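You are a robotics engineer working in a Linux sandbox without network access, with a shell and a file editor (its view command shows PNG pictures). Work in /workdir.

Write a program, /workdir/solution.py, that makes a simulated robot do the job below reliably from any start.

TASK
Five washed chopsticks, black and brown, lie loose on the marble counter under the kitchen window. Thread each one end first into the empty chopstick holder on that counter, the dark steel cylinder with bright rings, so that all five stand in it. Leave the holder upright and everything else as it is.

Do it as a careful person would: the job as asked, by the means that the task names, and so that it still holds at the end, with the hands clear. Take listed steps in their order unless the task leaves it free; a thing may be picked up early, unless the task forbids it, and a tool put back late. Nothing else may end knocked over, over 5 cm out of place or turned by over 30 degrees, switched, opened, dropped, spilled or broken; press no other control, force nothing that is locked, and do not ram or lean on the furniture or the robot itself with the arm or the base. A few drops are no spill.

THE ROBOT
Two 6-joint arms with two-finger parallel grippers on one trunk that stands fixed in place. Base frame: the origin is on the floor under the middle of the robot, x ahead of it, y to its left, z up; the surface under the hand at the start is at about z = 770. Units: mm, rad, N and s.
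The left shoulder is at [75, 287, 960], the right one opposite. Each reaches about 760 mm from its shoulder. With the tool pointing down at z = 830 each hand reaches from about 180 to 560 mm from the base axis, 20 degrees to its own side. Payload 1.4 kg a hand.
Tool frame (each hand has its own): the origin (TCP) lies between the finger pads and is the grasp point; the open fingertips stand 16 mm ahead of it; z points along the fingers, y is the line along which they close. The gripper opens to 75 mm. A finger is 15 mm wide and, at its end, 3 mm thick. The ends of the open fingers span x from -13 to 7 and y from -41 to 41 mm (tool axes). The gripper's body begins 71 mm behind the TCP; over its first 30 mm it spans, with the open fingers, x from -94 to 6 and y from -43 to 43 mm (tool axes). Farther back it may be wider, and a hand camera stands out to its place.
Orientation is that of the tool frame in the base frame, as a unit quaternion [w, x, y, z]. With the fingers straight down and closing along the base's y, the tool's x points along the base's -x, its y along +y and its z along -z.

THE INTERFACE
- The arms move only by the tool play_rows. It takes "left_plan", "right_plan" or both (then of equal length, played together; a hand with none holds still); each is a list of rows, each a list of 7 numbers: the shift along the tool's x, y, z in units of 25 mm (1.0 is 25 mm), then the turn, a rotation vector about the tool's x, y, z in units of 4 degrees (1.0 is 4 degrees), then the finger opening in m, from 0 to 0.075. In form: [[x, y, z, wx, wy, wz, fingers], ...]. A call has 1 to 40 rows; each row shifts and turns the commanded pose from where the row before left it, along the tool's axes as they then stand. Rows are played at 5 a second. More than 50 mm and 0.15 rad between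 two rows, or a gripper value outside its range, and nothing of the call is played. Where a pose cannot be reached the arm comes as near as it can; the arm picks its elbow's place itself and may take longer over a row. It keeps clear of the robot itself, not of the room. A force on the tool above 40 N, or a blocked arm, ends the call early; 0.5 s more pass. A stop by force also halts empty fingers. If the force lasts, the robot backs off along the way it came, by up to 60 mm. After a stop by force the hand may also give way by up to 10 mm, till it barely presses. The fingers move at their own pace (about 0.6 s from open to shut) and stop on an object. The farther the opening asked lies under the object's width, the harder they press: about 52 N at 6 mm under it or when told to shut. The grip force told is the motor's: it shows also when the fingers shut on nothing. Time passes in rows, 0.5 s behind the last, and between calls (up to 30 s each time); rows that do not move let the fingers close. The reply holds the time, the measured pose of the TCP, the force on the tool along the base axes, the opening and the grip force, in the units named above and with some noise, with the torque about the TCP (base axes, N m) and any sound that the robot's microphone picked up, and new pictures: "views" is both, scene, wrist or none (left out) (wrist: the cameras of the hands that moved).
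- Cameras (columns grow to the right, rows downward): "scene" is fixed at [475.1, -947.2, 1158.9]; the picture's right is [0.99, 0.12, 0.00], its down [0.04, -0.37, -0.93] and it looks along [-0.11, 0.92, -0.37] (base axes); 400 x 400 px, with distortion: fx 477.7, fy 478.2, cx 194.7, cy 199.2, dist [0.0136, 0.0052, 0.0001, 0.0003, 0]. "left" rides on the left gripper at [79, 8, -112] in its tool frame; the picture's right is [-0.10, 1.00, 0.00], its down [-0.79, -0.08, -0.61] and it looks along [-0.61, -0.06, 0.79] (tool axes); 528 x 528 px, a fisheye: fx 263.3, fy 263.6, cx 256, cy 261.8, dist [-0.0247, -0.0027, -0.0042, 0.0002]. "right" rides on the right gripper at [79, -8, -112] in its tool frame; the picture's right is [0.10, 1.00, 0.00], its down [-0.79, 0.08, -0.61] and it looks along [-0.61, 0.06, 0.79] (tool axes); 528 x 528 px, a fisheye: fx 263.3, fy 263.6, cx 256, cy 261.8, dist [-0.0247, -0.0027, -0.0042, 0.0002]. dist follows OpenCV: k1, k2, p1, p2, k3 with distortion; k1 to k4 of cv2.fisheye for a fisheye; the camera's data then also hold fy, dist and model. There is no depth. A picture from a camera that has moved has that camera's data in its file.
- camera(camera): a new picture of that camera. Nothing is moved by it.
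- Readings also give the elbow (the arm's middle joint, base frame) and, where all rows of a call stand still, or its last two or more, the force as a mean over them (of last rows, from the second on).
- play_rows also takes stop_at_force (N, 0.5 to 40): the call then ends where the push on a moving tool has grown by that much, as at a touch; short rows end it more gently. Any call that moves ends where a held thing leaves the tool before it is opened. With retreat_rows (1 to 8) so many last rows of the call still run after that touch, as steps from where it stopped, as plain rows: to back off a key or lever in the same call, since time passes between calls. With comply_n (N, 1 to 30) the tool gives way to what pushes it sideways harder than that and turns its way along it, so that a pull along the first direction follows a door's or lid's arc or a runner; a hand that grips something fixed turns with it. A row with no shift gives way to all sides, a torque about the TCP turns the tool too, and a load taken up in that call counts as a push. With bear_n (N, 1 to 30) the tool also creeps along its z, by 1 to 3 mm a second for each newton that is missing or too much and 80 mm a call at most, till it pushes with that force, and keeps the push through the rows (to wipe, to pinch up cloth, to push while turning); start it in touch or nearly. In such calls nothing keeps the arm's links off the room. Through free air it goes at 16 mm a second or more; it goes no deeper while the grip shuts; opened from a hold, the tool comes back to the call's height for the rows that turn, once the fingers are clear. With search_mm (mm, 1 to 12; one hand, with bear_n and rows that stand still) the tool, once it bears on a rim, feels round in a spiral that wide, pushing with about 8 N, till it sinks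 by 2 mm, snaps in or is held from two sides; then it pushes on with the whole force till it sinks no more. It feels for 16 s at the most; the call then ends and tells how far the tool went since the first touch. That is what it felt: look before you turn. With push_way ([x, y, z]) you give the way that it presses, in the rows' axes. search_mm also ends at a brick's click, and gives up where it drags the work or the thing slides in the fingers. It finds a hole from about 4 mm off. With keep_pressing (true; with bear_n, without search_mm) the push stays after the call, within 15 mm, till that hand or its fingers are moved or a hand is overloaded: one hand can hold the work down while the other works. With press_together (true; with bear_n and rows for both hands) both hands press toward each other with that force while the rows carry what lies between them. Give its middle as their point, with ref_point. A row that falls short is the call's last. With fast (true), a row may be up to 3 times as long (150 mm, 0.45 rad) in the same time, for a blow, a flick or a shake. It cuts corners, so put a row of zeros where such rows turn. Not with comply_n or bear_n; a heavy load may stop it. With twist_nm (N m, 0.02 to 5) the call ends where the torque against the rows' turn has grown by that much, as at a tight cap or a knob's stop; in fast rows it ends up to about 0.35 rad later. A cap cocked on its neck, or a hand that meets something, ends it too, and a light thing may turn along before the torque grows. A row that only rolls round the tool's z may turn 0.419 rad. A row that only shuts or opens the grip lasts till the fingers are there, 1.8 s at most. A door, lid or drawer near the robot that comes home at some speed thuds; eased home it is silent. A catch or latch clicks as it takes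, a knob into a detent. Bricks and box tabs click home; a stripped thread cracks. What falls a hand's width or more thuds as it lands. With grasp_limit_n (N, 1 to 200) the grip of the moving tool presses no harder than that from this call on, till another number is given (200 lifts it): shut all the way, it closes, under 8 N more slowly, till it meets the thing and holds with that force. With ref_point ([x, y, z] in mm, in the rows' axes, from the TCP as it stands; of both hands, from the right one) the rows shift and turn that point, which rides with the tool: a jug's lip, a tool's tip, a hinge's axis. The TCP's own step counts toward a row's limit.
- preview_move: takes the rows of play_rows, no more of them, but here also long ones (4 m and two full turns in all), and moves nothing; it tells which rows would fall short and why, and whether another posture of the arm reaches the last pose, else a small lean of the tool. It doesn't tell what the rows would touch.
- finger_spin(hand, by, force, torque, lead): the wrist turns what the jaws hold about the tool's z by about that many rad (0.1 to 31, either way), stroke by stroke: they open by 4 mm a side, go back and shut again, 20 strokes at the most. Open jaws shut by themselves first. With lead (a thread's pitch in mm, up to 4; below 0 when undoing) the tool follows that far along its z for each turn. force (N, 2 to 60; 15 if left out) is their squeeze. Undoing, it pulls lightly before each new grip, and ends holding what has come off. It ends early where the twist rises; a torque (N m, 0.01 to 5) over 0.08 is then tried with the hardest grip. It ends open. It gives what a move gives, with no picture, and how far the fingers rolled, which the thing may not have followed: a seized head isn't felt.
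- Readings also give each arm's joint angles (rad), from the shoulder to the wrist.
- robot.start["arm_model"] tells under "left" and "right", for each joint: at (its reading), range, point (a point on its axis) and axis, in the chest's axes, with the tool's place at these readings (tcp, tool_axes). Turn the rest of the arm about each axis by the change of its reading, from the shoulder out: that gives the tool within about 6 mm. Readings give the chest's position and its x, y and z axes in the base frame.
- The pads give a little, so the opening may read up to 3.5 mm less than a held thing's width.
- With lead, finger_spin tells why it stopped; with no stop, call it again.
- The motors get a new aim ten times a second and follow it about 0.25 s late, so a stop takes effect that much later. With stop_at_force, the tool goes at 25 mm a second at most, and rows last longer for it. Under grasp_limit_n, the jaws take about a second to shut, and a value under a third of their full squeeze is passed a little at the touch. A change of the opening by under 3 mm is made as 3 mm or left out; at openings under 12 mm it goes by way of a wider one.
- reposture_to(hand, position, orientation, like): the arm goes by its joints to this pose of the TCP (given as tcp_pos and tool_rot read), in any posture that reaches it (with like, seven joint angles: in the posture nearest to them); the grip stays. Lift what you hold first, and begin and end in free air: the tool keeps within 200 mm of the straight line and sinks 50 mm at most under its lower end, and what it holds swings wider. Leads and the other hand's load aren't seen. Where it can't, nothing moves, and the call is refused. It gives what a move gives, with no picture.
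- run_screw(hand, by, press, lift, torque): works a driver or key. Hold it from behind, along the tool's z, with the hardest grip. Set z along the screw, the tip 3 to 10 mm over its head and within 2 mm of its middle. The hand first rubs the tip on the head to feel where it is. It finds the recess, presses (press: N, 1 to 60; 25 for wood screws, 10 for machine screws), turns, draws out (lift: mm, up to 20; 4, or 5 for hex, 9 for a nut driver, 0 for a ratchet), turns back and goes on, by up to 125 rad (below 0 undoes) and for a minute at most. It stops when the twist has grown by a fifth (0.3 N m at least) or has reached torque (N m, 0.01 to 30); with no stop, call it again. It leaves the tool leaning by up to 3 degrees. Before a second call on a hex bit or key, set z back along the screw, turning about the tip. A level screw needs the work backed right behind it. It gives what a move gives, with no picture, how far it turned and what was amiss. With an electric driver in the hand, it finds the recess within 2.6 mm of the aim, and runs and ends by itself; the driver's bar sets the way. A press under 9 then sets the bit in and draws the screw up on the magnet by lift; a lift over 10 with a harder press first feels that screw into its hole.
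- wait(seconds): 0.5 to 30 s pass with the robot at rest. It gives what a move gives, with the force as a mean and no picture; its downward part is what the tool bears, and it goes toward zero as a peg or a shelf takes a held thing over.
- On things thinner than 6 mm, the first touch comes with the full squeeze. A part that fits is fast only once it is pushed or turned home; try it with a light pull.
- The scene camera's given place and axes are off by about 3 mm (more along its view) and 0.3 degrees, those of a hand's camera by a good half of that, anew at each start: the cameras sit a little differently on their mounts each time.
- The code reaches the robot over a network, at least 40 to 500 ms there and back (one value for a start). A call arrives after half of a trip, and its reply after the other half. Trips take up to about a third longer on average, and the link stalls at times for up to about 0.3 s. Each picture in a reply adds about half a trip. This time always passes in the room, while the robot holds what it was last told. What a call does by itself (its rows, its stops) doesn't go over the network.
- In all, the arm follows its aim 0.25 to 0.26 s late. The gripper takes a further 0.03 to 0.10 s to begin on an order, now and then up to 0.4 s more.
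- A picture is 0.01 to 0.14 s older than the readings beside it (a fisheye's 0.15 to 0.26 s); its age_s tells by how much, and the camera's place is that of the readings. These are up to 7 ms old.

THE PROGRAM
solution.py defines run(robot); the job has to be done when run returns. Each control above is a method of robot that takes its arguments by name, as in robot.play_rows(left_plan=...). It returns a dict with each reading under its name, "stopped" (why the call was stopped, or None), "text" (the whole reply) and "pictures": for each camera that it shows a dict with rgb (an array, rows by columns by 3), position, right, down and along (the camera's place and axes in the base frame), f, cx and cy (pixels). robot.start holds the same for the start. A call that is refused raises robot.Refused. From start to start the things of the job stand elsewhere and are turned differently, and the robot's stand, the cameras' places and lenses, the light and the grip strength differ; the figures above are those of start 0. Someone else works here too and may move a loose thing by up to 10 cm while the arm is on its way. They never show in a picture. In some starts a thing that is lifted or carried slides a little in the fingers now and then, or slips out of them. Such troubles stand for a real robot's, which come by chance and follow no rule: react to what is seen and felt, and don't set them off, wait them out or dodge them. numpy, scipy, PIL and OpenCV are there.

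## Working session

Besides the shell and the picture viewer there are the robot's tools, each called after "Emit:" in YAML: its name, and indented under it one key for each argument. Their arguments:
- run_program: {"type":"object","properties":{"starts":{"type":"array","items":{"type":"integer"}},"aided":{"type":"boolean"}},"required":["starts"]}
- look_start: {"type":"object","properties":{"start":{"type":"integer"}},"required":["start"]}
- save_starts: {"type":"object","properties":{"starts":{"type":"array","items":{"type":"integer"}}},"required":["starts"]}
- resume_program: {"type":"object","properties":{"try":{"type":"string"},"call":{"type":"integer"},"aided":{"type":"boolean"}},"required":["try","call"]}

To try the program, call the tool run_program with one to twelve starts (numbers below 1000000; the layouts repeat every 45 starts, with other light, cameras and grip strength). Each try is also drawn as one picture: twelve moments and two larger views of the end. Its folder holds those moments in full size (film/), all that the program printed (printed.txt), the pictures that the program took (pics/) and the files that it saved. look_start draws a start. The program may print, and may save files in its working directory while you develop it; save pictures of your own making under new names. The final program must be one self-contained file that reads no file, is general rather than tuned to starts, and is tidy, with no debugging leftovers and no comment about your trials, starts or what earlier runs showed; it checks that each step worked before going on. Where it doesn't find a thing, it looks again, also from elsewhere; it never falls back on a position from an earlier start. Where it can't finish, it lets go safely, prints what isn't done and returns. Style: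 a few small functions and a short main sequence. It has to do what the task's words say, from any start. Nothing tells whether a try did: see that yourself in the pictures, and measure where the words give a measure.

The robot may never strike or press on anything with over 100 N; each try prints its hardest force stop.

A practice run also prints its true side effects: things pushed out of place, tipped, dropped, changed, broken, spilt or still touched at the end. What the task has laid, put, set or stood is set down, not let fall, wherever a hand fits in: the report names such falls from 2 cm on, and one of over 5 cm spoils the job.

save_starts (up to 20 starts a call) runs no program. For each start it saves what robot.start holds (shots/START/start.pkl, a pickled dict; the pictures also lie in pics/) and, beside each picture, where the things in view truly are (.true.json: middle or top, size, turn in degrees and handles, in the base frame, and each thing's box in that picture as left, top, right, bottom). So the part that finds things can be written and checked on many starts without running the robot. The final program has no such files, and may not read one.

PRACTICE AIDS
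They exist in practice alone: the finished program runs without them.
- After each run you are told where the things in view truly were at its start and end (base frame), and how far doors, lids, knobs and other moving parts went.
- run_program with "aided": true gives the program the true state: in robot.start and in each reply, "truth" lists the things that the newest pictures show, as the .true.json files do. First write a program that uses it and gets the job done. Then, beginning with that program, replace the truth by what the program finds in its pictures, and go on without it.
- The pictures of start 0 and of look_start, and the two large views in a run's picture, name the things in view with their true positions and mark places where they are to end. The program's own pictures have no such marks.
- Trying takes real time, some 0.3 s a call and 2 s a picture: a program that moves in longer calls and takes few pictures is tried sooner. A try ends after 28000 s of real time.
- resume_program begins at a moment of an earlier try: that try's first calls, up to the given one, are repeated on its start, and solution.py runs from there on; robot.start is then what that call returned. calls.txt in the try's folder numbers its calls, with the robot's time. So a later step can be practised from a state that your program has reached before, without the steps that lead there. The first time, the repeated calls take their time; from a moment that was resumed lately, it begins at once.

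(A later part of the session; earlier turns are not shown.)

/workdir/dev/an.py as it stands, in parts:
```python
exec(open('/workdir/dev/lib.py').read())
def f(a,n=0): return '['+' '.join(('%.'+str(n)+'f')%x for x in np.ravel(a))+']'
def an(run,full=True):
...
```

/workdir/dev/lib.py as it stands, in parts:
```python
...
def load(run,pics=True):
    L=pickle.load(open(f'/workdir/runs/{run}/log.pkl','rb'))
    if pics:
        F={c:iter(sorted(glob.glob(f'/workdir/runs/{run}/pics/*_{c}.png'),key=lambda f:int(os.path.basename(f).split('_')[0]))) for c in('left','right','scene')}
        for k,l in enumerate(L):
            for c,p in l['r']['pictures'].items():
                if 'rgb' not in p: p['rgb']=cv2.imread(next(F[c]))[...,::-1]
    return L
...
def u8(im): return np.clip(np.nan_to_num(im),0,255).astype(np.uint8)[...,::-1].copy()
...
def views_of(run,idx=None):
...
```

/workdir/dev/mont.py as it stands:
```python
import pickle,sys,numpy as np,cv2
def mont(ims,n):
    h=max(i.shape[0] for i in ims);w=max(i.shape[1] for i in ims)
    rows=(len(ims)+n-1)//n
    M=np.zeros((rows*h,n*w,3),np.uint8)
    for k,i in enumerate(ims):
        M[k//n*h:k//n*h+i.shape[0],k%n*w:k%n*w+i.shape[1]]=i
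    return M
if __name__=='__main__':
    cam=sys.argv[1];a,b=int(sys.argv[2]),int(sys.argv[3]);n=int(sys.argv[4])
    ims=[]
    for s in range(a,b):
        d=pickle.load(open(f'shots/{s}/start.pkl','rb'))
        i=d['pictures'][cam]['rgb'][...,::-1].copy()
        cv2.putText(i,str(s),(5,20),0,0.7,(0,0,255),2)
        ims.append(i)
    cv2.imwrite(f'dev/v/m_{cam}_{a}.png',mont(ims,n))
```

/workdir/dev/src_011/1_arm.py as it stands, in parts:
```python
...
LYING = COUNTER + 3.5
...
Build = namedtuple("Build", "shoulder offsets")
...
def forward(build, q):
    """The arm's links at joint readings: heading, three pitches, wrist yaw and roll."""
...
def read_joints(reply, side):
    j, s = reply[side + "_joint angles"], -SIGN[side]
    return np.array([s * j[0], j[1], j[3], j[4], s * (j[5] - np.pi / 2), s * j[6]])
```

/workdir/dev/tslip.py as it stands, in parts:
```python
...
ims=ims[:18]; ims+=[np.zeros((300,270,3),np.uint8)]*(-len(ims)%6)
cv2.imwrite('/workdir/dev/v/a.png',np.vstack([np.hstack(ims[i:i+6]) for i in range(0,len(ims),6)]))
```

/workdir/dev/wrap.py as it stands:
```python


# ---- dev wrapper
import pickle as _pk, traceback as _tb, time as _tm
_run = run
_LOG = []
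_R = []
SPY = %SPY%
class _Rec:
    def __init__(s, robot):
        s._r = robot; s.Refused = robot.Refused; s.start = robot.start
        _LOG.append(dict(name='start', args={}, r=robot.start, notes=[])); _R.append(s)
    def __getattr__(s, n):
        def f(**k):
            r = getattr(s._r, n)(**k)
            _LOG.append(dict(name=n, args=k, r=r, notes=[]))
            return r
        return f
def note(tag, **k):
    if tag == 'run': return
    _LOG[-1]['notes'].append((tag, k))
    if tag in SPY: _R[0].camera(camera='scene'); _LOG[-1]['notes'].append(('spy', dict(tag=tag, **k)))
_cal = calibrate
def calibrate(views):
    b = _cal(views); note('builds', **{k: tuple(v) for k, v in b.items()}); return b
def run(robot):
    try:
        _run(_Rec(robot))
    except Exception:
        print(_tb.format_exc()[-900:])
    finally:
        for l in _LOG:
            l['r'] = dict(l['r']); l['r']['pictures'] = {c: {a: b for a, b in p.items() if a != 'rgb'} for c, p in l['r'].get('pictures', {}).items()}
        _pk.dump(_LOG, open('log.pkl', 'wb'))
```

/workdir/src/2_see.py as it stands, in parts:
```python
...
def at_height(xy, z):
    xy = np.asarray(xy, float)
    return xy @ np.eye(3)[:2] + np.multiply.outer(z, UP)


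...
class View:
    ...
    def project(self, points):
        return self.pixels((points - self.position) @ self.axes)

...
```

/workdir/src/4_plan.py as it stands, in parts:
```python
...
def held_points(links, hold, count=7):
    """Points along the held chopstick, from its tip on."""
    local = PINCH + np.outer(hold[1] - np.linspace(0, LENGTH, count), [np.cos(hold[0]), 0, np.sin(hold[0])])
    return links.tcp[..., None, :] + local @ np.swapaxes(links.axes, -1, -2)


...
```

Emit:
run_program:
  starts: [22,23,24,25,26,28,5,8]
  aided: true

```text
start 22: the program ran to its end; ended at 839 s after 476 calls; force stops 0; side effects: none; picture: runs/012_start22/film.png
truly, at the start (base frame, mm): chopstick middle [281.0, 146.0, 773.0], turned -95.0 degrees; chopstick holder top [640.0, -101.0, 773.0], turned 0.0 degrees; chopstick middle [448.0, 166.0, 773.0], turned 46.0 degrees; chopstick middle [626.0, 152.0, 773.0], turned -104.0 degrees; chopstick middle [433.0, -408.0, 773.0], turned 98.0 degrees; chopstick middle [510.0, -361.0, 773.0], turned -90.0 degrees; chopstick holder middle [640.0, -101.0, 845.0], turned 0.0 degrees; cooking oil bottle middle [430.0, 450.0, 920.0], turned -59.0 degrees; dough slab middle [400.0, -580.0, 781.0], turned 0.0 degrees
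truly, at the end (base frame, mm): chopstick middle [654.0, -85.0, 884.0], turned -161.0 degrees; chopstick holder top [640.0, -101.0, 773.0], turned 0.0 degrees; chopstick middle [656.0, -111.0, 884.0], turned -51.0 degrees; chopstick middle [647.0, -98.0, 892.0], turned -126.0 degrees; chopstick middle [667.0, -103.0, 888.0], turned -176.0 degrees; chopstick middle [669.0, -94.0, 891.0], turned 15.0 degrees; cooking oil bottle middle [430.0, 450.0, 920.0], turned -59.0 degrees; bottle brush middle [655.0, 421.0, 931.0], turned -1.0 degrees; plastic ladle middle [673.0, 387.0, 939.0], turned -1.0 degrees; chopstick holder middle [640.0, -101.0, 845.0], turned 0.0 degrees; utensil pot middle [685.0, 420.0, 870.0], turned 0.0 degrees
truly, parts that move: noodle machine gap dial turns from 0 (shut) to 120 (open) degrees: 0 at the start, 0 to 0 on the way, 0 at the end; noodle machine roller turns from 0 (shut) to 360 (open) degrees: 0 at the start, 0 to 0 on the way, 0 at the end; pan drawer slides from 0 (shut) to 499 (open) mm: 0 at the start, 0 to 0 on the way, 0 at the end; noodle machine crank turns from 0 (shut) to 360 (open) degrees: 0 at the start, 0 to 0 on the way, 0 at the end; first kitchen window slides from 0 (shut) to 535 (open) mm: 0 at the start, 0 to 0 on the way, 0 at the end
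FAULT roll -36
Setback: the fingers did not shut on one chopstick
FAULT tilt -10
Setback: the chopstick has turned in the fingers
FAULT drop at row 12 of 27
Setback: dropped
FAULT moved stick
Setback: the chopstick is no longer where it was seen
FAULT roll -36
Setback: the fingers did not shut on one chopstick
FAULT holder
Setback: the holder is not where it was
FAULT drop at row 4 of 29
Setback: dropped
Setback: the fingers did not shut on one chopstick
Setback: the fingers did not shut on one chopstick
Done: all chopsticks stand in the holder.

start 23: the program ran to its end; ended at 792 s after 424 calls; force stops 0; side effects: none; picture: runs/012_start23/film.png
truly, at the start (base frame, mm): chopstick middle [351.0, 183.0, 773.0], turned -86.0 degrees; chopstick holder top [643.0, -10.0, 773.0], turned 0.0 degrees; chopstick middle [427.0, 181.0, 773.0], turned -92.0 degrees; chopstick middle [532.0, 161.0, 773.0], turned -56.0 degrees; chopstick middle [431.0, -371.0, 773.0], turned -163.0 degrees; chopstick middle [550.0, -206.0, 773.0], turned -118.0 degrees; chopstick holder middle [643.0, -10.0, 845.0], turned 0.0 degrees; cooking oil bottle middle [480.0, 450.0, 920.0], turned -59.0 degrees; rice bowl middle [450.0, 122.0, 544.0], turned 0.0 degrees
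truly, at the end (base frame, mm): chopstick middle [670.0, -2.0, 889.0], turned -2.0 degrees; chopstick holder top [643.0, -10.0, 773.0], turned 0.0 degrees; chopstick middle [645.0, -31.0, 883.0], turned 118.0 degrees; chopstick middle [658.0, -7.0, 886.0], turned 54.0 degrees; chopstick middle [659.0, 1.0, 883.0], turned -137.0 degrees; chopstick middle [668.0, -9.0, 887.0], turned -1.0 degrees; cooking oil bottle middle [480.0, 450.0, 920.0], turned -59.0 degrees; bottle brush middle [705.0, 421.0, 931.0], turned -1.0 degrees; plastic ladle middle [723.0, 387.0, 939.0], turned -1.0 degrees; chopstick holder middle [643.0, -10.0, 845.0], turned 0.0 degrees; utensil pot middle [735.0, 420.0, 870.0], turned 0.0 degrees
truly, parts that move: noodle machine gap dial turns from 0 (shut) to 120 (open) degrees: 0 at the start, 0 to 0 on the way, 0 at the end; first kitchen window slides from 0 (shut) to 535 (open) mm: 0 at the start, 0 to 0 on the way, 0 at the end; plate cupboard door turns from 0 (shut) to 100 (open) degrees: 0 at the start, 0 to 0 on the way, 0 at the end; pan drawer slides from 0 (shut) to 499 (open) mm: 0 at the start, 0 to 0 on the way, 0 at the end
FAULT roll -36
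Setback: the fingers did not shut on one chopstick
FAULT tilt -10
Setback: the chopstick has turned in the fingers
FAULT drop at row 10 of 29
Setback: dropped
FAULT moved stick
Setback: the fingers did not shut on one chopstick
FAULT roll -36
Setback: the fingers did not shut on one chopstick
FAULT holder
Setback: the holder is not where it was
FAULT drop at row 2 of 29
Setback: dropped
Done: all chopsticks stand in the holder.

start 24: the program ran to its end; ended at 744 s after 389 calls; force stops 1, the hardest at 40 N; side effects: chopstick on the floor; chopstick was dropped, not set down; picture: runs/012_start24/film.png
truly, at the start (base frame, mm): chopstick middle [328.0, 302.0, 773.0], turned -94.0 degrees; chopstick holder top [627.0, -10.0, 773.0], turned 0.0 degrees; chopstick middle [393.0, 198.0, 773.0], turned 97.0 degrees; chopstick middle [569.0, 117.0, 773.0], turned 22.0 degrees; chopstick middle [417.0, -342.0, 773.0], turned -76.0 degrees; chopstick middle [544.0, -298.0, 773.0], turned -81.0 degrees; chopstick holder middle [627.0, -10.0, 845.0], turned 0.0 degrees; cooking oil bottle middle [480.0, 450.0, 920.0], turned -59.0 degrees; dough slab middle [450.0, -580.0, 781.0], turned 0.0 degrees
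truly, at the end (base frame, mm): chopstick holder top [627.0, -10.0, 773.0], turned 0.0 degrees; chopstick middle [646.0, -20.0, 885.0], turned -30.0 degrees; chopstick middle [629.0, 11.0, 883.0], turned 57.0 degrees; chopstick middle [644.0, -13.0, 884.0], turned -26.0 degrees; chopstick middle [650.0, -2.0, 885.0], turned -126.0 degrees; cooking oil bottle middle [480.0, 450.0, 920.0], turned -59.0 degrees; bottle brush middle [705.0, 421.0, 931.0], turned -1.0 degrees; plastic ladle middle [723.0, 387.0, 939.0], turned -1.0 degrees; chopstick holder middle [627.0, -10.0, 845.0], turned 0.0 degrees; utensil pot middle [735.0, 420.0, 870.0], turned 0.0 degrees
truly, parts that move: plate cupboard door turns from 0 (shut) to 100 (open) degrees: 0 at the start, 0 to 0 on the way, 0 at the end; noodle machine gap dial turns from 0 (shut) to 120 (open) degrees: 0 at the start, 0 to 0 on the way, 0 at the end; first kitchen window slides from 0 (shut) to 535 (open) mm: 0 at the start, 0 to 0 on the way, 0 at the end; pan drawer slides from 0 (shut) to 499 (open) mm: 0 at the start, 0 to 0 on the way, 0 at the end; spring scale pan slides from -1 (shut) to 22 (open) mm: 0 at the start, 0 to 0 on the way, 0 at the end; noodle machine crank turns from 0 (shut) to 360 (open) degrees: 0 at the start, 0 to 0 on the way, 0 at the end; noodle machine roller turns from 0 (shut) to 360 (open) degrees: 0 at the start, 0 to 0 on the way, 0 at the end; oil cupboard door turns from 0 (shut) to 100 (open) degrees: 0 at the start, 0 to 0 on the way, 0 at the end
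FAULT roll 36
Setback: the fingers did not shut on one chopstick
FAULT tilt 16
Setback: the chopstick has turned in the fingers
FAULT drop at row 12 of 25
Setback: dropped
FAULT moved stick
Setback: the chopstick is no longer where it was seen
FAULT roll 36
Setback: stopped in row 1 (right hand): the force on the tool passed its limit at 40 N (the readings are from after the stop); the commanded pose is now the measured one
FAULT holder
Setback: the holder is not where it was
FAULT drop at row 19 of 25
Setback: dropped
Not done: 4 of 5 chopsticks are known to stand in the holder.

start 25: the program ran to its end; ended at 808 s after 414 calls; force stops 1, the hardest at 40 N; side effects: chopstick on the floor; picture: runs/012_start25/film.png
truly, at the start (base frame, mm): chopstick middle [346.0, 221.0, 773.0], turned 102.0 degrees; chopstick holder top [607.0, 90.0, 773.0], turned 0.0 degrees; chopstick middle [396.0, 232.0, 773.0], turned 88.0 degrees; chopstick middle [518.0, 318.0, 773.0], turned -37.0 degrees; chopstick middle [389.0, -262.0, 773.0], turned 113.0 degrees; chopstick middle [514.0, -172.0, 773.0], turned -86.0 degrees; chopstick holder middle [607.0, 90.0, 845.0], turned 0.0 degrees; dough slab middle [450.0, -480.0, 781.0], turned 0.0 degrees
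truly, at the end (base frame, mm): chopstick holder top [607.0, 90.0, 773.0], turned 0.0 degrees; chopstick middle [617.0, 75.0, 883.0], turned 108.0 degrees; chopstick middle [611.0, 78.0, 892.0], turned -20.0 degrees; chopstick middle [616.0, 116.0, 889.0], turned -148.0 degrees; chopstick middle [628.0, 99.0, 884.0], turned 57.0 degrees; chopstick holder middle [607.0, 90.0, 845.0], turned 0.0 degrees; dough slab middle [450.0, -480.0, 781.0], turned 0.0 degrees; cooking oil bottle middle [480.0, 550.0, 920.0], turned -59.0 degrees; plastic ladle middle [723.0, 487.0, 939.0], turned -1.0 degrees; bottle brush middle [705.0, 521.0, 931.0], turned -1.0 degrees; noodle machine gap dial middle [630.0, -541.0, 875.0], turned to 0.0 degrees (shut 0.0, open 120.0)
truly, parts that move: spring scale pan slides from -1 (shut) to 22 (open) mm: 0 at the start, 0 to 0 on the way, 0 at the end; noodle machine gap dial turns from 0 (shut) to 120 (open) degrees: 0 at the start, 0 to 0 on the way, 0 at the end; pan drawer slides from 0 (shut) to 499 (open) mm: 0 at the start, 0 to 0 on the way, 0 at the end; noodle machine crank turns from 0 (shut) to 360 (open) degrees: 0 at the start, 0 to 0 on the way, 0 at the end; oil cupboard door turns from 0 (shut) to 100 (open) degrees: 0 at the start, 0 to 0 on the way, 0 at the end; first kitchen window slides from 0 (shut) to 535 (open) mm: 0 at the start, 0 to 0 on the way, 0 at the end
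FAULT roll -36
Setback: stopped in row 1 (right hand): the force on the tool passed its limit at 40 N (the readings are from after the stop); the commanded pose is now the measured one
FAULT tilt 16
Setback: the chopstick has turned in the fingers
FAULT drop at row 24 of 30
Setback: dropped
FAULT moved stick
Setback: the chopstick is no longer where it was seen
FAULT roll -36
Setback: the fingers did not shut on one chopstick
FAULT holder
Setback: the holder is not where it was
Setback: the chopstick needs another grasp
FAULT drop at row 9 of 28
Setback: dropped
Not done: 4 of 5 chopsticks are known to stand in the holder.

start 26: the program ran to its end; ended at 1303 s after 777 calls; force stops 2, the hardest at 40 N; side effects: none; picture: runs/012_start26/film.png
truly, at the start (base frame, mm): chopstick middle [431.0, 297.0, 773.0], turned -29.0 degrees; chopstick holder top [752.0, 40.0, 773.0], turned 0.0 degrees; chopstick middle [570.0, 237.0, 773.0], turned -98.0 degrees; chopstick middle [630.0, 166.0, 773.0], turned 80.0 degrees; chopstick middle [558.0, -301.0, 773.0], turned 90.0 degrees; chopstick middle [622.0, -220.0, 773.0], turned -90.0 degrees; cooking oil bottle middle [480.0, 500.0, 920.0], turned -59.0 degrees; bottle brush middle [705.0, 471.0, 931.0], turned -1.0 degrees; plastic ladle middle [723.0, 437.0, 939.0], turned -1.0 degrees
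truly, at the end (base frame, mm): 
truly, parts that move: noodle machine gap dial turns from 0 (shut) to 120 (open) degrees: 0 at the start, 0 to 0 on the way, 0 at the end; first kitchen window slides from 0 (shut) to 535 (open) mm: 0 at the start, 0 to 0 on the way, 0 at the end; noodle machine crank turns from 0 (shut) to 360 (open) degrees: 0 at the start, 0 to 0 on the way, 0 at the end; pan drawer slides from 0 (shut) to 499 (open) mm: 0 at the start, 0 to 0 on the way, 0 at the end
FAULT roll -36
Setback: stopped in row 1 (left hand): the force on the tool passed its limit at 40 N (the readings are from after the stop); the commanded pose is now the measured one
FAULT tilt -10
Setback: the chopstick has turned in the fingers
FAULT drop at row 10 of 25
Setback: dropped
FAULT moved stick
Setback: the chopstick is no longer where it was seen
FAULT roll 36
Setback: the fingers did not shut on one chopstick
Setback: the chopstick is no longer where it was seen
FAULT holder
Setback: the holder is not where it was
FAULT drop at row 13 of 24
Setback: dropped
Setback: the chopstick needs another grasp
Setback: the fingers did not shut on one chopstick
Setback: the fingers did not shut on one chopstick
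Setback: the fingers did not shut on one chopstick
Setback: the fingers did not shut on one chopstick
Setback: the fingers did not shut on one chopstick
Setback: the fingers did not shut on one chopstick
Setback: the fingers did not shut on one chopstick
Setback: stopped in row 1 (right hand): the force on the tool passed its limit at 40 N (the readings are from after the stop); the commanded pose is now the measured one
Setback: the chopstick needs another grasp
Setback: the chopstick needs another grasp
Not done: 3 of 5 chopsticks are known to stand in the holder.

start 28: the program ran to its end; ended at 1028 s after 570 calls; force stops 0; side effects: none; picture: runs/012_start28/film.png
truly, at the start (base frame, mm): chopstick middle [367.0, 349.0, 773.0], turned -54.0 degrees; chopstick holder top [658.0, 90.0, 773.0], turned 0.0 degrees; chopstick middle [498.0, 327.0, 773.0], turned 108.0 degrees; chopstick middle [626.0, 304.0, 773.0], turned -87.0 degrees; chopstick middle [511.0, -216.0, 773.0], turned 93.0 degrees; chopstick middle [551.0, -158.0, 773.0], turned -96.0 degrees; cooking oil bottle middle [480.0, 550.0, 920.0], turned -59.0 degrees; chopstick holder middle [658.0, 90.0, 845.0], turned 0.0 degrees; bottle brush middle [705.0, 521.0, 931.0], turned -1.0 degrees
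truly, at the end (base frame, mm): chopstick middle [661.0, 67.0, 885.0], turned 132.0 degrees; chopstick holder top [659.0, 89.0, 773.0], turned 0.0 degrees; chopstick middle [676.0, 64.0, 889.0], turned -176.0 degrees; chopstick middle [650.0, 73.0, 883.0], turned 73.0 degrees; chopstick middle [685.0, 78.0, 887.0], turned -152.0 degrees; chopstick middle [681.0, 88.0, 885.0], turned 23.0 degrees; chopstick holder middle [659.0, 89.0, 845.0], turned 0.0 degrees; cooking oil bottle middle [480.0, 550.0, 920.0], turned -59.0 degrees; dough slab middle [450.0, -480.0, 781.0], turned 0.0 degrees; plastic ladle middle [723.0, 487.0, 939.0], turned -1.0 degrees; bottle brush middle [705.0, 521.0, 931.0], turned -1.0 degrees; noodle machine gap dial middle [630.0, -541.0, 875.0], turned to 0.0 degrees (shut 0.0, open 120.0)
truly, parts that move: spring scale pan slides from -1 (shut) to 22 (open) mm: 0 at the start, 0 to 0 on the way, 0 at the end; noodle machine gap dial turns from 0 (shut) to 120 (open) degrees: 0 at the start, 0 to 0 on the way, 0 at the end; pan drawer slides from 0 (shut) to 499 (open) mm: 0 at the start, 0 to 0 on the way, 0 at the end; noodle machine crank turns from 0 (shut) to 360 (open) degrees: 0 at the start, 0 to 0 on the way, 0 at the end; first kitchen window slides from 0 (shut) to 535 (open) mm: 0 at the start, 0 to 0 on the way, 0 at the end
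FAULT roll -36
Setback: the fingers did not shut on one chopstick
FAULT tilt -10
Setback: the chopstick has turned in the fingers
FAULT drop at row 9 of 26
Setback: dropped
FAULT moved stick
Setback: the chopstick is no longer where it was seen
FAULT roll -36
Setback: the fingers did not shut on one chopstick
FAULT holder
Setback: the holder is not where it was
Setback: the chopstick is no longer where it was seen
Setback: the chopstick is no longer where it was seen
Setback: the chopstick is no longer where it was seen
Setback: the chopstick is no longer where it was seen
FAULT drop at row 5 of 28
Setback: dropped
Setback: the chopstick is no longer where it was seen
Done: all chopsticks stand in the holder.

start 5: the program ran to its end; ended at 804 s after 357 calls; force stops 0; side effects: none; picture: runs/012_start5/film.png
truly, at the start (base frame, mm): chopstick middle [399.0, 295.0, 773.0], turned -135.0 degrees; chopstick holder top [740.0, 90.0, 773.0], turned 0.0 degrees; chopstick middle [550.0, 290.0, 773.0], turned 90.0 degrees; chopstick middle [690.0, 294.0, 773.0], turned -25.0 degrees; chopstick middle [550.0, -200.0, 773.0], turned -90.0 degrees; chopstick middle [610.0, -170.0, 773.0], turned -90.0 degrees; cooking oil bottle middle [430.0, 550.0, 920.0], turned -59.0 degrees; bottle brush middle [655.0, 521.0, 931.0], turned -1.0 degrees; plastic ladle middle [673.0, 487.0, 939.0], turned -1.0 degrees
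truly, at the end (base frame, mm): chopstick middle [753.0, 68.0, 885.0], turned 79.0 degrees; chopstick holder top [740.0, 90.0, 773.0], turned 0.0 degrees; chopstick middle [728.0, 72.0, 884.0], turned 92.0 degrees; chopstick middle [733.0, 108.0, 882.0], turned -79.0 degrees; chopstick middle [741.0, 67.0, 890.0], turned -125.0 degrees; chopstick middle [741.0, 60.0, 891.0], turned -113.0 degrees; plastic ladle middle [673.0, 487.0, 939.0], turned -1.0 degrees; bottle brush middle [655.0, 521.0, 931.0], turned -1.0 degrees; cooking oil bottle middle [430.0, 550.0, 920.0], turned -59.0 degrees; dough slab middle [400.0, -480.0, 781.0], turned 0.0 degrees; noodle machine gap dial middle [580.0, -541.0, 875.0], turned to 0.0 degrees (shut 0.0, open 120.0); chopstick holder middle [740.0, 90.0, 845.0], turned 0.0 degrees; utensil pot middle [685.0, 520.0, 870.0], turned 0.0 degrees
truly, parts that move: spring scale pan slides from -1 (shut) to 22 (open) mm: 0 at the start, 0 to 0 on the way, 0 at the end; noodle machine gap dial turns from 0 (shut) to 120 (open) degrees: 0 at the start, 0 to 0 on the way, 0 at the end; oil cupboard door turns from 0 (shut) to 100 (open) degrees: 0 at the start, 0 to 0 on the way, 0 at the end; first kitchen window slides from 0 (shut) to 535 (open) mm: 0 at the start, 0 to 0 on the way, 0 at the end; pan drawer slides from 0 (shut) to 499 (open) mm: 0 at the start, 0 to 0 on the way, 0 at the end; noodle machine roller turns from 0 (shut) to 360 (open) degrees: 0 at the start, 0 to 0 on the way, 0 at the end; noodle machine crank turns from 0 (shut) to 360 (open) degrees: 0 at the start, 0 to 0 on the way, 0 at the end
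FAULT tilt -16
Setback: the chopstick has turned in the fingers
FAULT drop at row 10 of 25
Setback: dropped
FAULT moved stick
Setback: the chopstick is no longer where it was seen
FAULT roll -36
Setback: the fingers did not shut on one chopstick
FAULT holder
Setback: the holder is not where it was
FAULT drop at row 2 of 28
Setback: dropped
Done: all chopsticks stand in the holder.

start 8: the program ran to its end; ended at 1062 s after 480 calls; force stops 1, the hardest at 40 N; side effects: none; picture: runs/012_start8/film.png
truly, at the start (base frame, mm): chopstick middle [319.0, 240.0, 773.0], turned 90.0 degrees; chopstick holder top [569.0, 40.0, 773.0], turned 0.0 degrees; chopstick middle [361.0, 164.0, 773.0], turned 92.0 degrees; chopstick middle [454.0, 360.0, 773.0], turned -161.0 degrees; chopstick middle [377.0, -268.0, 773.0], turned 94.0 degrees; chopstick middle [547.0, -215.0, 773.0], turned 134.0 degrees; chopstick holder middle [569.0, 40.0, 845.0], turned 0.0 degrees; cooking oil bottle middle [480.0, 500.0, 920.0], turned -59.0 degrees; bottle brush middle [705.0, 471.0, 931.0], turned -1.0 degrees; plastic ladle middle [723.0, 437.0, 939.0], turned -1.0 degrees
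truly, at the end (base frame, mm): chopstick middle [574.0, 18.0, 885.0], turned 109.0 degrees; chopstick holder top [569.0, 40.0, 773.0], turned 0.0 degrees; chopstick middle [596.0, 26.0, 890.0], turned 123.0 degrees; chopstick middle [580.0, 41.0, 886.0], turned -9.0 degrees; chopstick middle [589.0, 52.0, 885.0], turned -131.0 degrees; chopstick middle [591.0, 44.0, 884.0], turned 49.0 degrees; chopstick holder middle [569.0, 40.0, 845.0], turned 0.0 degrees; cooking oil bottle middle [480.0, 500.0, 920.0], turned -59.0 degrees; bottle brush middle [705.0, 471.0, 931.0], turned -1.0 degrees; plastic ladle middle [723.0, 437.0, 939.0], turned -1.0 degrees; dough slab middle [450.0, -530.0, 781.0], turned 0.0 degrees; utensil pot middle [735.0, 470.0, 870.0], turned 0.0 degrees
truly, parts that move: noodle machine gap dial turns from 0 (shut) to 120 (open) degrees: 0 at the start, 0 to 0 on the way, 0 at the end; first kitchen window slides from 0 (shut) to 535 (open) mm: 0 at the start, 0 to 0 on the way, 0 at the end; pan drawer slides from 0 (shut) to 499 (open) mm: 0 at the start, 0 to 0 on the way, 0 at the end; spring scale pan slides from -1 (shut) to 22 (open) mm: 0 at the start, 0 to 0 on the way, 0 at the end; noodle machine crank turns from 0 (shut) to 360 (open) degrees: 0 at the start, 0 to 0 on the way, 0 at the end; plate cupboard door turns from 0 (shut) to 100 (open) degrees: 0 at the start, 0 to 0 on the way, 0 at the end; noodle machine roller turns from 0 (shut) to 360 (open) degrees: 0 at the start, 0 to 0 on the way, 0 at the end; oil cupboard door turns from 0 (shut) to 100 (open) degrees: 0 at the start, 0 to 0 on the way, 0 at the end
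FAULT roll -36
Setback: the fingers did not shut on one chopstick
FAULT tilt -16
Setback: the chopstick has turned in the fingers
FAULT drop at row 27 of 35
Setback: dropped
FAULT moved stick
Setback: the chopstick is no longer where it was seen
FAULT roll -36
Setback: stopped in row 1 (right hand): the force on the tool passed its limit at 40 N (the readings are from after the stop); the commanded pose is now the measured one
FAULT holder
Setback: the holder is not where it was
Setback: the fingers did not shut on one chopstick
Setback: the fingers did not shut on one chopstick
FAULT drop at row 14 of 27
Setback: dropped
Done: all chopsticks stand in the holder.
```

```bash
cd /workdir && cat > /tmp/t.py <<'E'
exec(open('dev/an.py').read().split("if __name__")[0])
for run in sys.argv[1:]:
    L=load(run,False); print('==',run); B=[{s:Build(*b) for s,b in k.items()} for l in L for t,k in l['notes'] if t=='builds'][0]; o=''
    for i,l in enumerate(L):
        r=l['r']
        if 'left_joint angles' in r: R=r
        for t,k in l['notes']:
            if t=='pick': p=k; o='%d %s %s g%s %d c%.1f'%(i,k['side'][0],f(k['ends']),f(np.degrees(k['grasp'][[0,2]])),k['grasp'][1],k['cost'])
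            if t=='hover':
                T=[u for u in r['truth'] if u['name']=='chopstick']; u=min(T,key=lambda u:np.linalg.norm(u['centre'][:2]-k['ends'].mean(0)),default=None)
                o+=' i%d true %s'%(i,(f(u['centre']),u['yaw'],u['foot_top_z']) if u else None)
            if t=='touch' and o: o+=' touch %s F%s'%(f(k['off']),f(R[p['side']+'_force']))
            if t=='shut': o+=' w%.1f'%R[k['side']+'_gripper_width']
            if t=='setback':
                if o: print(o,'->',k['why'][:30]); o=''
                if k['why']=='dropped':
                    P=held_points(forward(B[p['side']],read_joints(R,p['side'])),p['grasp'][:2]); print('   DROP',f(P[0]),f(P[-1]))
            if t=='lifted': o=''
E
python /tmp/t.py $(ls runs | grep ^012) | cut -c1-250
```

```text
== 012_start22
20 r [506 -478 510 -238] g[5 0] 218 c0.3 i22 true ('[510 -361 773]', -90.0, [770.0, 777.0]) touch [-1 0 7] F[-7 3 7] w0.0 -> the fingers did not shut on on
   DROP [577 -364 923] [569 -204 1102]
136 r [543 -279 482 -46] g[25 -8] 218 c-2.0 i138 true ('[556 -149 773]', 104.0, [770.0, 776.0]) -> the chopstick is no longer whe
170 r [587 -267 526 -35] g[25 -8] 218 c-2.0 i172 true ('[556 -149 773]', 104.0, [770.0, 776.0]) touch [-1 -1 6] F[-7 0 5] w0.0 -> the fingers did not shut on on
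   DROP [261 29 844] [364 244 875]
333 l [600 38 660 270] g[5 -24] 218 c4.5 i335 true ('[626 152 773]', -104.0, [770.0, 777.0]) touch [2 -0 8] F[-2 0 4] w0.0 -> the fingers did not shut on on
374 l [621 32 660 268] g[5 -36] 218 c7.5 i376 true ('[637 149 773]', -99.0, [770.0, 777.0]) touch [2 -1 10] F[-7 3 6] w0.0 -> the fingers did not shut on on
== 012_start23
20 r [490 -312 605 -101] g[15 0] 218 c-1.8 i22 true ('[550 -206 773]', -118.0, [770.0, 777.0]) touch [3 -0 7] F[-6 1 7] w0.0 -> the fingers did not shut on on
   DROP [461 184 848] [540 42 1025]
135 l [316 58 302 297] g[15 0] 218 c1.0 i137 true ('[351 183 773]', -86.0, [770.0, 777.0]) touch [2 -3 1] F[-0 1 6] w0.0 -> the fingers did not shut on on
176 l [361 61 346 301] g[5 0] 218 c1.1 i178 true ('[351 183 773]', -86.0, [770.0, 777.0]) touch [-1 -0 8] F[-6 3 9] w0.0 -> the fingers did not shut on on
   DROP [415 100 865] [487 -129 864]
== 012_start24
20 r [522 -179 562 -416] g[5 0] 218 c0.6 i22 true ('[544 -298 773]', -81.0, [770.0, 777.0]) touch [1 0 7] F[-5 -1 6] w0.0 -> the fingers did not shut on on
   DROP [523 213 954] [539 92 1161]
138 r [400 -470 345 -236] g[5 0] 218 c0.9 i140 true ('[417 -342 773]', -76.0, [770.0, 777.0]) -> the chopstick is no longer whe
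172 r [389 -225 444 -458] g[5 0] 218 c0.9 i174 true ('[417 -342 773]', -76.0, [770.0, 777.0]) touch [-1 -0 6] F[-12 2 18] -> stopped in row 1 (right hand):
   DROP [605 32 1085] [535 48 1314]
== 012_start25
20 r [519 -290 505 -51] g[15 0] 218 c0.1 i22 true ('[514 -172 773]', -86.0, [770.0, 777.0]) touch [2 -0 8] F[-7 -1 7] -> stopped in row 1 (right hand):
   DROP [488 -26 1078] [469 64 1299]
134 l [350 111 356 351] g[25 0] 218 c0.7 i136 true ('[396 232 773]', 88.0, [770.0, 777.0]) -> the chopstick is no longer whe
168 l [395 110 401 350] g[25 0] 218 c0.7 i170 true ('[396 232 773]', 88.0, [770.0, 777.0]) touch [1 -1 10] F[-5 3 8] w0.0 -> the fingers did not shut on on
265 l [420 393 611 248] g[25 8] 218 c4.5 i267 true ('[518 318 773]', -37.0, [770.0, 777.0]) -> the chopstick needs another gr
   DROP [400 -60 1024] [509 147 1080]
== 012_start26
20 l [553 116 590 353] g[5 -8] 218 c3.0 i22 true ('[570 237 773]', -98.0, [770.0, 777.0]) touch [2 -1 10] F[-8 2 7] -> stopped in row 1 (left hand): 
   DROP [556 267 901] [651 167 1098]
138 l [610 292 568 56] g[5 24] 218 c5.6 i140 true ('[630 166 773]', 80.0, [770.0, 777.0]) -> the chopstick is no longer whe
172 l [654 284 612 48] g[5 24] 218 c5.6 i174 true ('[630 166 773]', 80.0, [770.0, 777.0]) touch [2 -1 8] F[-7 -0 5] w0.0 -> the fingers did not shut on on
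238 l [774 153 550 240] g[-20 0] 35 c6.4 i240 true ('[716 123 773]', 37.0, [770.0, 777.0]) -> the chopstick is no longer whe
   DROP [680 -170 887] [680 -75 1107]
346 r [621 -344 623 -104] g[-5 -16] 170 c10.6 i348 true ('[622 -220 773]', -90.0, [770.0, 777.0]) -> the chopstick needs another gr
380 r [623 -105 621 -344] g[-5 16] 35 c10.7 i382 true ('[622 -220 773]', -90.0, [770.0, 777.0]) touch [1 -1 6] F[-4 2 5] w0.0 -> the fingers did not shut on on
421 r [632 -342 618 -103] g[-5 -24] 120 c11.2 i423 true ('[625 -220 773]', -86.0, [770.0, 776.0]) touch [1 -1 7] F[-5 -1 2] w0.0 -> the fingers did not shut on on
462 r [650 -338 648 -98] g[10 -24] 120 c10.8 i464 true ('[649 -217 773]', -88.0, [770.0, 777.0]) touch [-2 -2 8] F[-8 -1 5] w0.0 -> the fingers did not shut on on
503 r [819 25 657 -153] g[-35 24] 35 c14.6 i505 true None touch [2 0 11] F[-14 -5 5] w0.0 -> the fingers did not shut on on
544 r [676 -99 671 -339] g[-5 36] 120 c14.3 i546 true ('[674 -219 773]', -90.0, [770.0, 777.0]) touch [3 -1 10] F[-8 -2 3] w0.0 -> the fingers did not shut on on
585 r [689 -341 688 -101] g[-5 -36] 120 c14.2 i587 true ('[687 -219 773]', -89.0, [770.0, 777.0]) touch [3 -2 11] F[-8 -2 4] w0.0 -> the fingers did not shut on on
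626 r [699 -100 704 -339] g[-5 36] 35 c14.5 i628 true None touch [4 -2 11] F[-9 0 5] w0.0 -> the fingers did not shut on on
667 r [699 -98 709 -338] g[-20 36] 120 c16.1 i669 true ('[702 -218 773]', -87.0, [770.0, 777.0]) touch [0 -3 12] F[-8 -2 6] -> stopped in row 1 (right hand):
709 r [708 -339 697 -100] g[-5 -36] 120 c15.2 i711 true None -> the chopstick needs another gr
743 r [709 -339 698 -100] g[-20 -36] 170 c16.6 i745 true None -> the chopstick needs another gr
== 012_start28
20 r [536 -275 564 -37] g[5 0] 218 c0.3 i22 true ('[551 -158 773]', -96.0, [770.0, 777.0]) touch [4 0 4] F[-5 1 5] w0.0 -> the fingers did not shut on on
   DROP [496 341 873] [612 220 1045]
138 r [560 -333 552 -93] g[5 0] 218 c1.2 i140 true ('[511 -216 773]', 93.0, [770.0, 777.0]) -> the chopstick is no longer whe
172 r [516 -335 507 -95] g[5 0] 218 c1.2 i174 true ('[511 -216 773]', 93.0, [770.0, 777.0]) touch [0 -0 4] F[-4 0 5] w0.0 -> the fingers did not shut on on
267 l [726 147 544 304] g[-5 0] 35 c5.6 i269 true ('[617 238 779]', -42.0, [770.0, 789.0]) -> the chopstick is no longer whe
301 l [730 144 549 302] g[-5 -8] 35 c5.8 i303 true ('[617 238 779]', -42.0, [770.0, 789.0]) -> the chopstick is no longer whe
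335 l [726 147 545 304] g[-20 0] 35 c5.8 i337 true ('[617 238 779]', -42.0, [770.0, 789.0]) -> the chopstick is no longer whe
369 l [731 144 549 301] g[-20 0] 75 c6.2 i371 true ('[617 238 779]', -42.0, [770.0, 789.0]) -> the chopstick is no longer whe
   DROP [472 17 857] [567 236 884]
491 l [483 15 593 227] g[5 0] 218 c-0.9 i493 true ('[469 118 773]', -90.0, [770.0, 777.0]) -> the chopstick is no longer whe
== 012_start5
   DROP [610 367 970] [652 201 1138]
119 r [597 -320 597 -80] g[5 0] 218 c3.7 i121 true ('[610 -170 773]', -90.0, [770.0, 777.0]) -> the chopstick is no longer whe
153 r [552 -322 552 -82] g[5 0] 218 c3.7 i155 true ('[550 -200 773]', -90.0, [770.0, 777.0]) touch [1 -0 7] F[-7 -1 8] w0.0 -> the fingers did not shut on on
   DROP [584 -27 843] [621 -264 852]
== 012_start8
20 l [366 46 356 286] g[15 0] 218 c0.3 i22 true ('[361 164 773]', 92.0, [770.0, 777.0]) touch [1 -2 9] F[-5 3 7] w0.0 -> the fingers did not shut on on
   DROP [553 -69 1088] [449 -15 1297]
136 r [337 -388 322 -149] g[5 0] 218 c0.7 i138 true ('[377 -268 773]', 94.0, [770.0, 777.0]) -> the chopstick is no longer whe
170 r [382 -385 367 -146] g[5 0] 218 c0.7 i172 true ('[377 -268 773]', 94.0, [770.0, 777.0]) touch [3 0 4] F[-5 -1 10] -> stopped in row 1 (right hand):
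267 r [633 -292 535 -73] g[5 -24] 218 c1.8 i269 true ('[586 -183 773]', -65.0, [770.0, 776.0]) touch [3 0 6] F[-0 0 4] w0.0 -> the fingers did not shut on on
308 r [642 -290 538 -74] g[5 -24] 218 c5.8 i310 true ('[590 -181 773]', -64.0, [770.0, 776.0]) touch [4 -1 6] F[-4 0 4] w0.0 -> the fingers did not shut on on
   DROP [625 -357 936] [646 -147 1051]
```

```bash
cd /workdir && cat > /tmp/v.py <<'E'
exec(open('/workdir/dev/lib.py').read())
ims=[]
for run,idx in (('012_start28',[269,337,493]),('012_start26',[240,505,382])):
    V=views_of(run,idx); L=load(run,False)
    for k,v in V.items():
        n=[n for t,n in L[k[0]]['notes'] if t=='hover'][0]
        im=u8(v.lens['rgb'])
        for e,c in ((n['ends'],(0,255,0)),*((s,(0,0,255)) for s in n['seen'])):
            for p in v.project(at_height(np.linspace(e[0],e[1],13),LYING)): cv2.circle(im,(int(p[1]),int(p[0])),2,c,-1)
        cv2.putText(im,str(k[0]),(5,20),0,0.7,(0,255,255),2)
        ims.append(im)
cv2.imwrite('/workdir/dev/v/a.png',np.vstack([np.hstack(ims[:3]),np.hstack(ims[3:])]))
import collections
S=collections.defaultdict(list)
for run in sorted(os.listdir('runs')):
    if run[:3] in('008','009','011','012'):
        for l in load(run,False):
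            if 'left_joint angles' in l['r']: R=l['r']
            for t,k in l['notes']:
                if t=='shut': S[abs(round(np.degrees(k['grasp'][2])))].append((round(np.degrees(k['grasp'][0])),R[k['side']+'_gripper_width'],run[:3]))
for r in sorted(S): print(r,len(S[r]),'fail',[s for s in S[r] if s[1]<1.2], [s for s in S[r] if s[1]>1.2] if r>8 else '')
E
python /tmp/v.py
```

```text
0 147 fail [(15, 0.0, '012')] 
8 28 fail [] 
16 7 fail [(-5, 0.0, '012')] [(-5, 5.8, '012'), (25, 5.2, '012'), (5, 4.8, '012'), (-5, 4.6, '012'), (15, 5.7, '012'), (15, 5.9, '012')]
24 12 fail [(25, 0.0, '011'), (5, 0.0, '012'), (-5, 0.0, '012'), (10, 0.0, '012'), (-35, 0.0, '012'), (5, 0.0, '012'), (5, 0.0, '012')] [(5, 4.8, '011'), (5, 4.8, '011'), (5, 6.0, '012'), (5, 4.8, '012'), (5, 5.7, '012')]
36 15 fail [(5, 0.0, '012'), (25, 0.0, '012'), (5, 0.0, '012'), (15, 0.0, '012'), (5, 0.0, '012'), (5, 0.0, '012'), (25, 0.0, '012'), (5, 0.0, '012'), (-5, 0.0, '012'), (-5, 0.0, '012'), (-5, 0.0, '012'), (5, 0.0, '012'), (5, 0.0, '012'), (5, 0.0, '012'), (15, 0.0, '012')] []
```

View /workdir/dev/v/a.png

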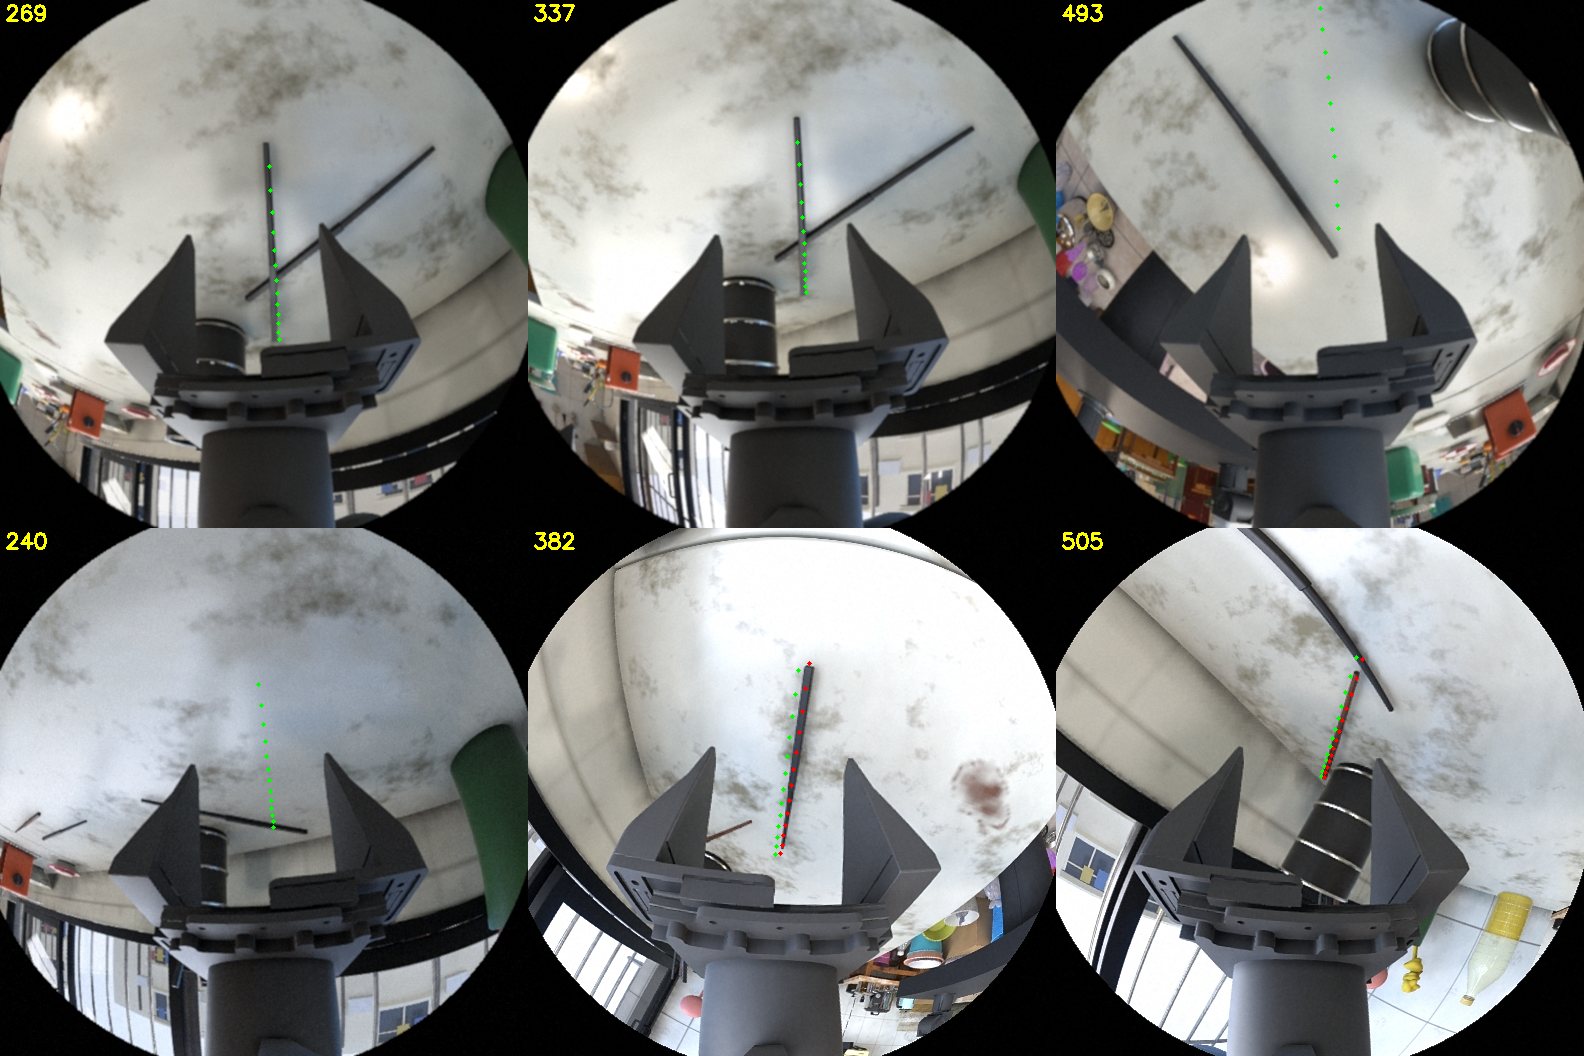

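```bash
cd /workdir; ls; ls dev src; cat dev/mk.sh; wc -l src/*
```

```text
dev
pics
runs
shots
solution.py
src
start0
dev:
E.pkl
an.py
cal.py
det.py
fault.py
fitm.py
geo.py
kin.py
lay.pkl
lib.py
mk.sh
mont.py
ov.py
p1.py
p2.py
p3.py
pnp.pkl
pnp.py
probe_common.py
rows.pkl
simdist.py
simplan.py
src_011
src_bak1
stats.py
tfind.py
true.pkl
truecal.py
tslip.py
v
wrap.py

src:
1_arm.py
2_see.py
3_find.py
4_plan.py
5_do.py
#!/bin/bash
# usage: dev/mk.sh "('lifted','above')"
cd /workdir; cat src/*.py > solution.py; sed "s/%SPY%/${1:-()}/" dev/wrap.py >> solution.py; python -c "import ast;ast.parse(open('solution.py').read())"; wc -l solution.py
  103 src/1_arm.py
  144 src/2_see.py
  167 src/3_find.py
  209 src/4_plan.py
  349 src/5_do.py
  972 total
```

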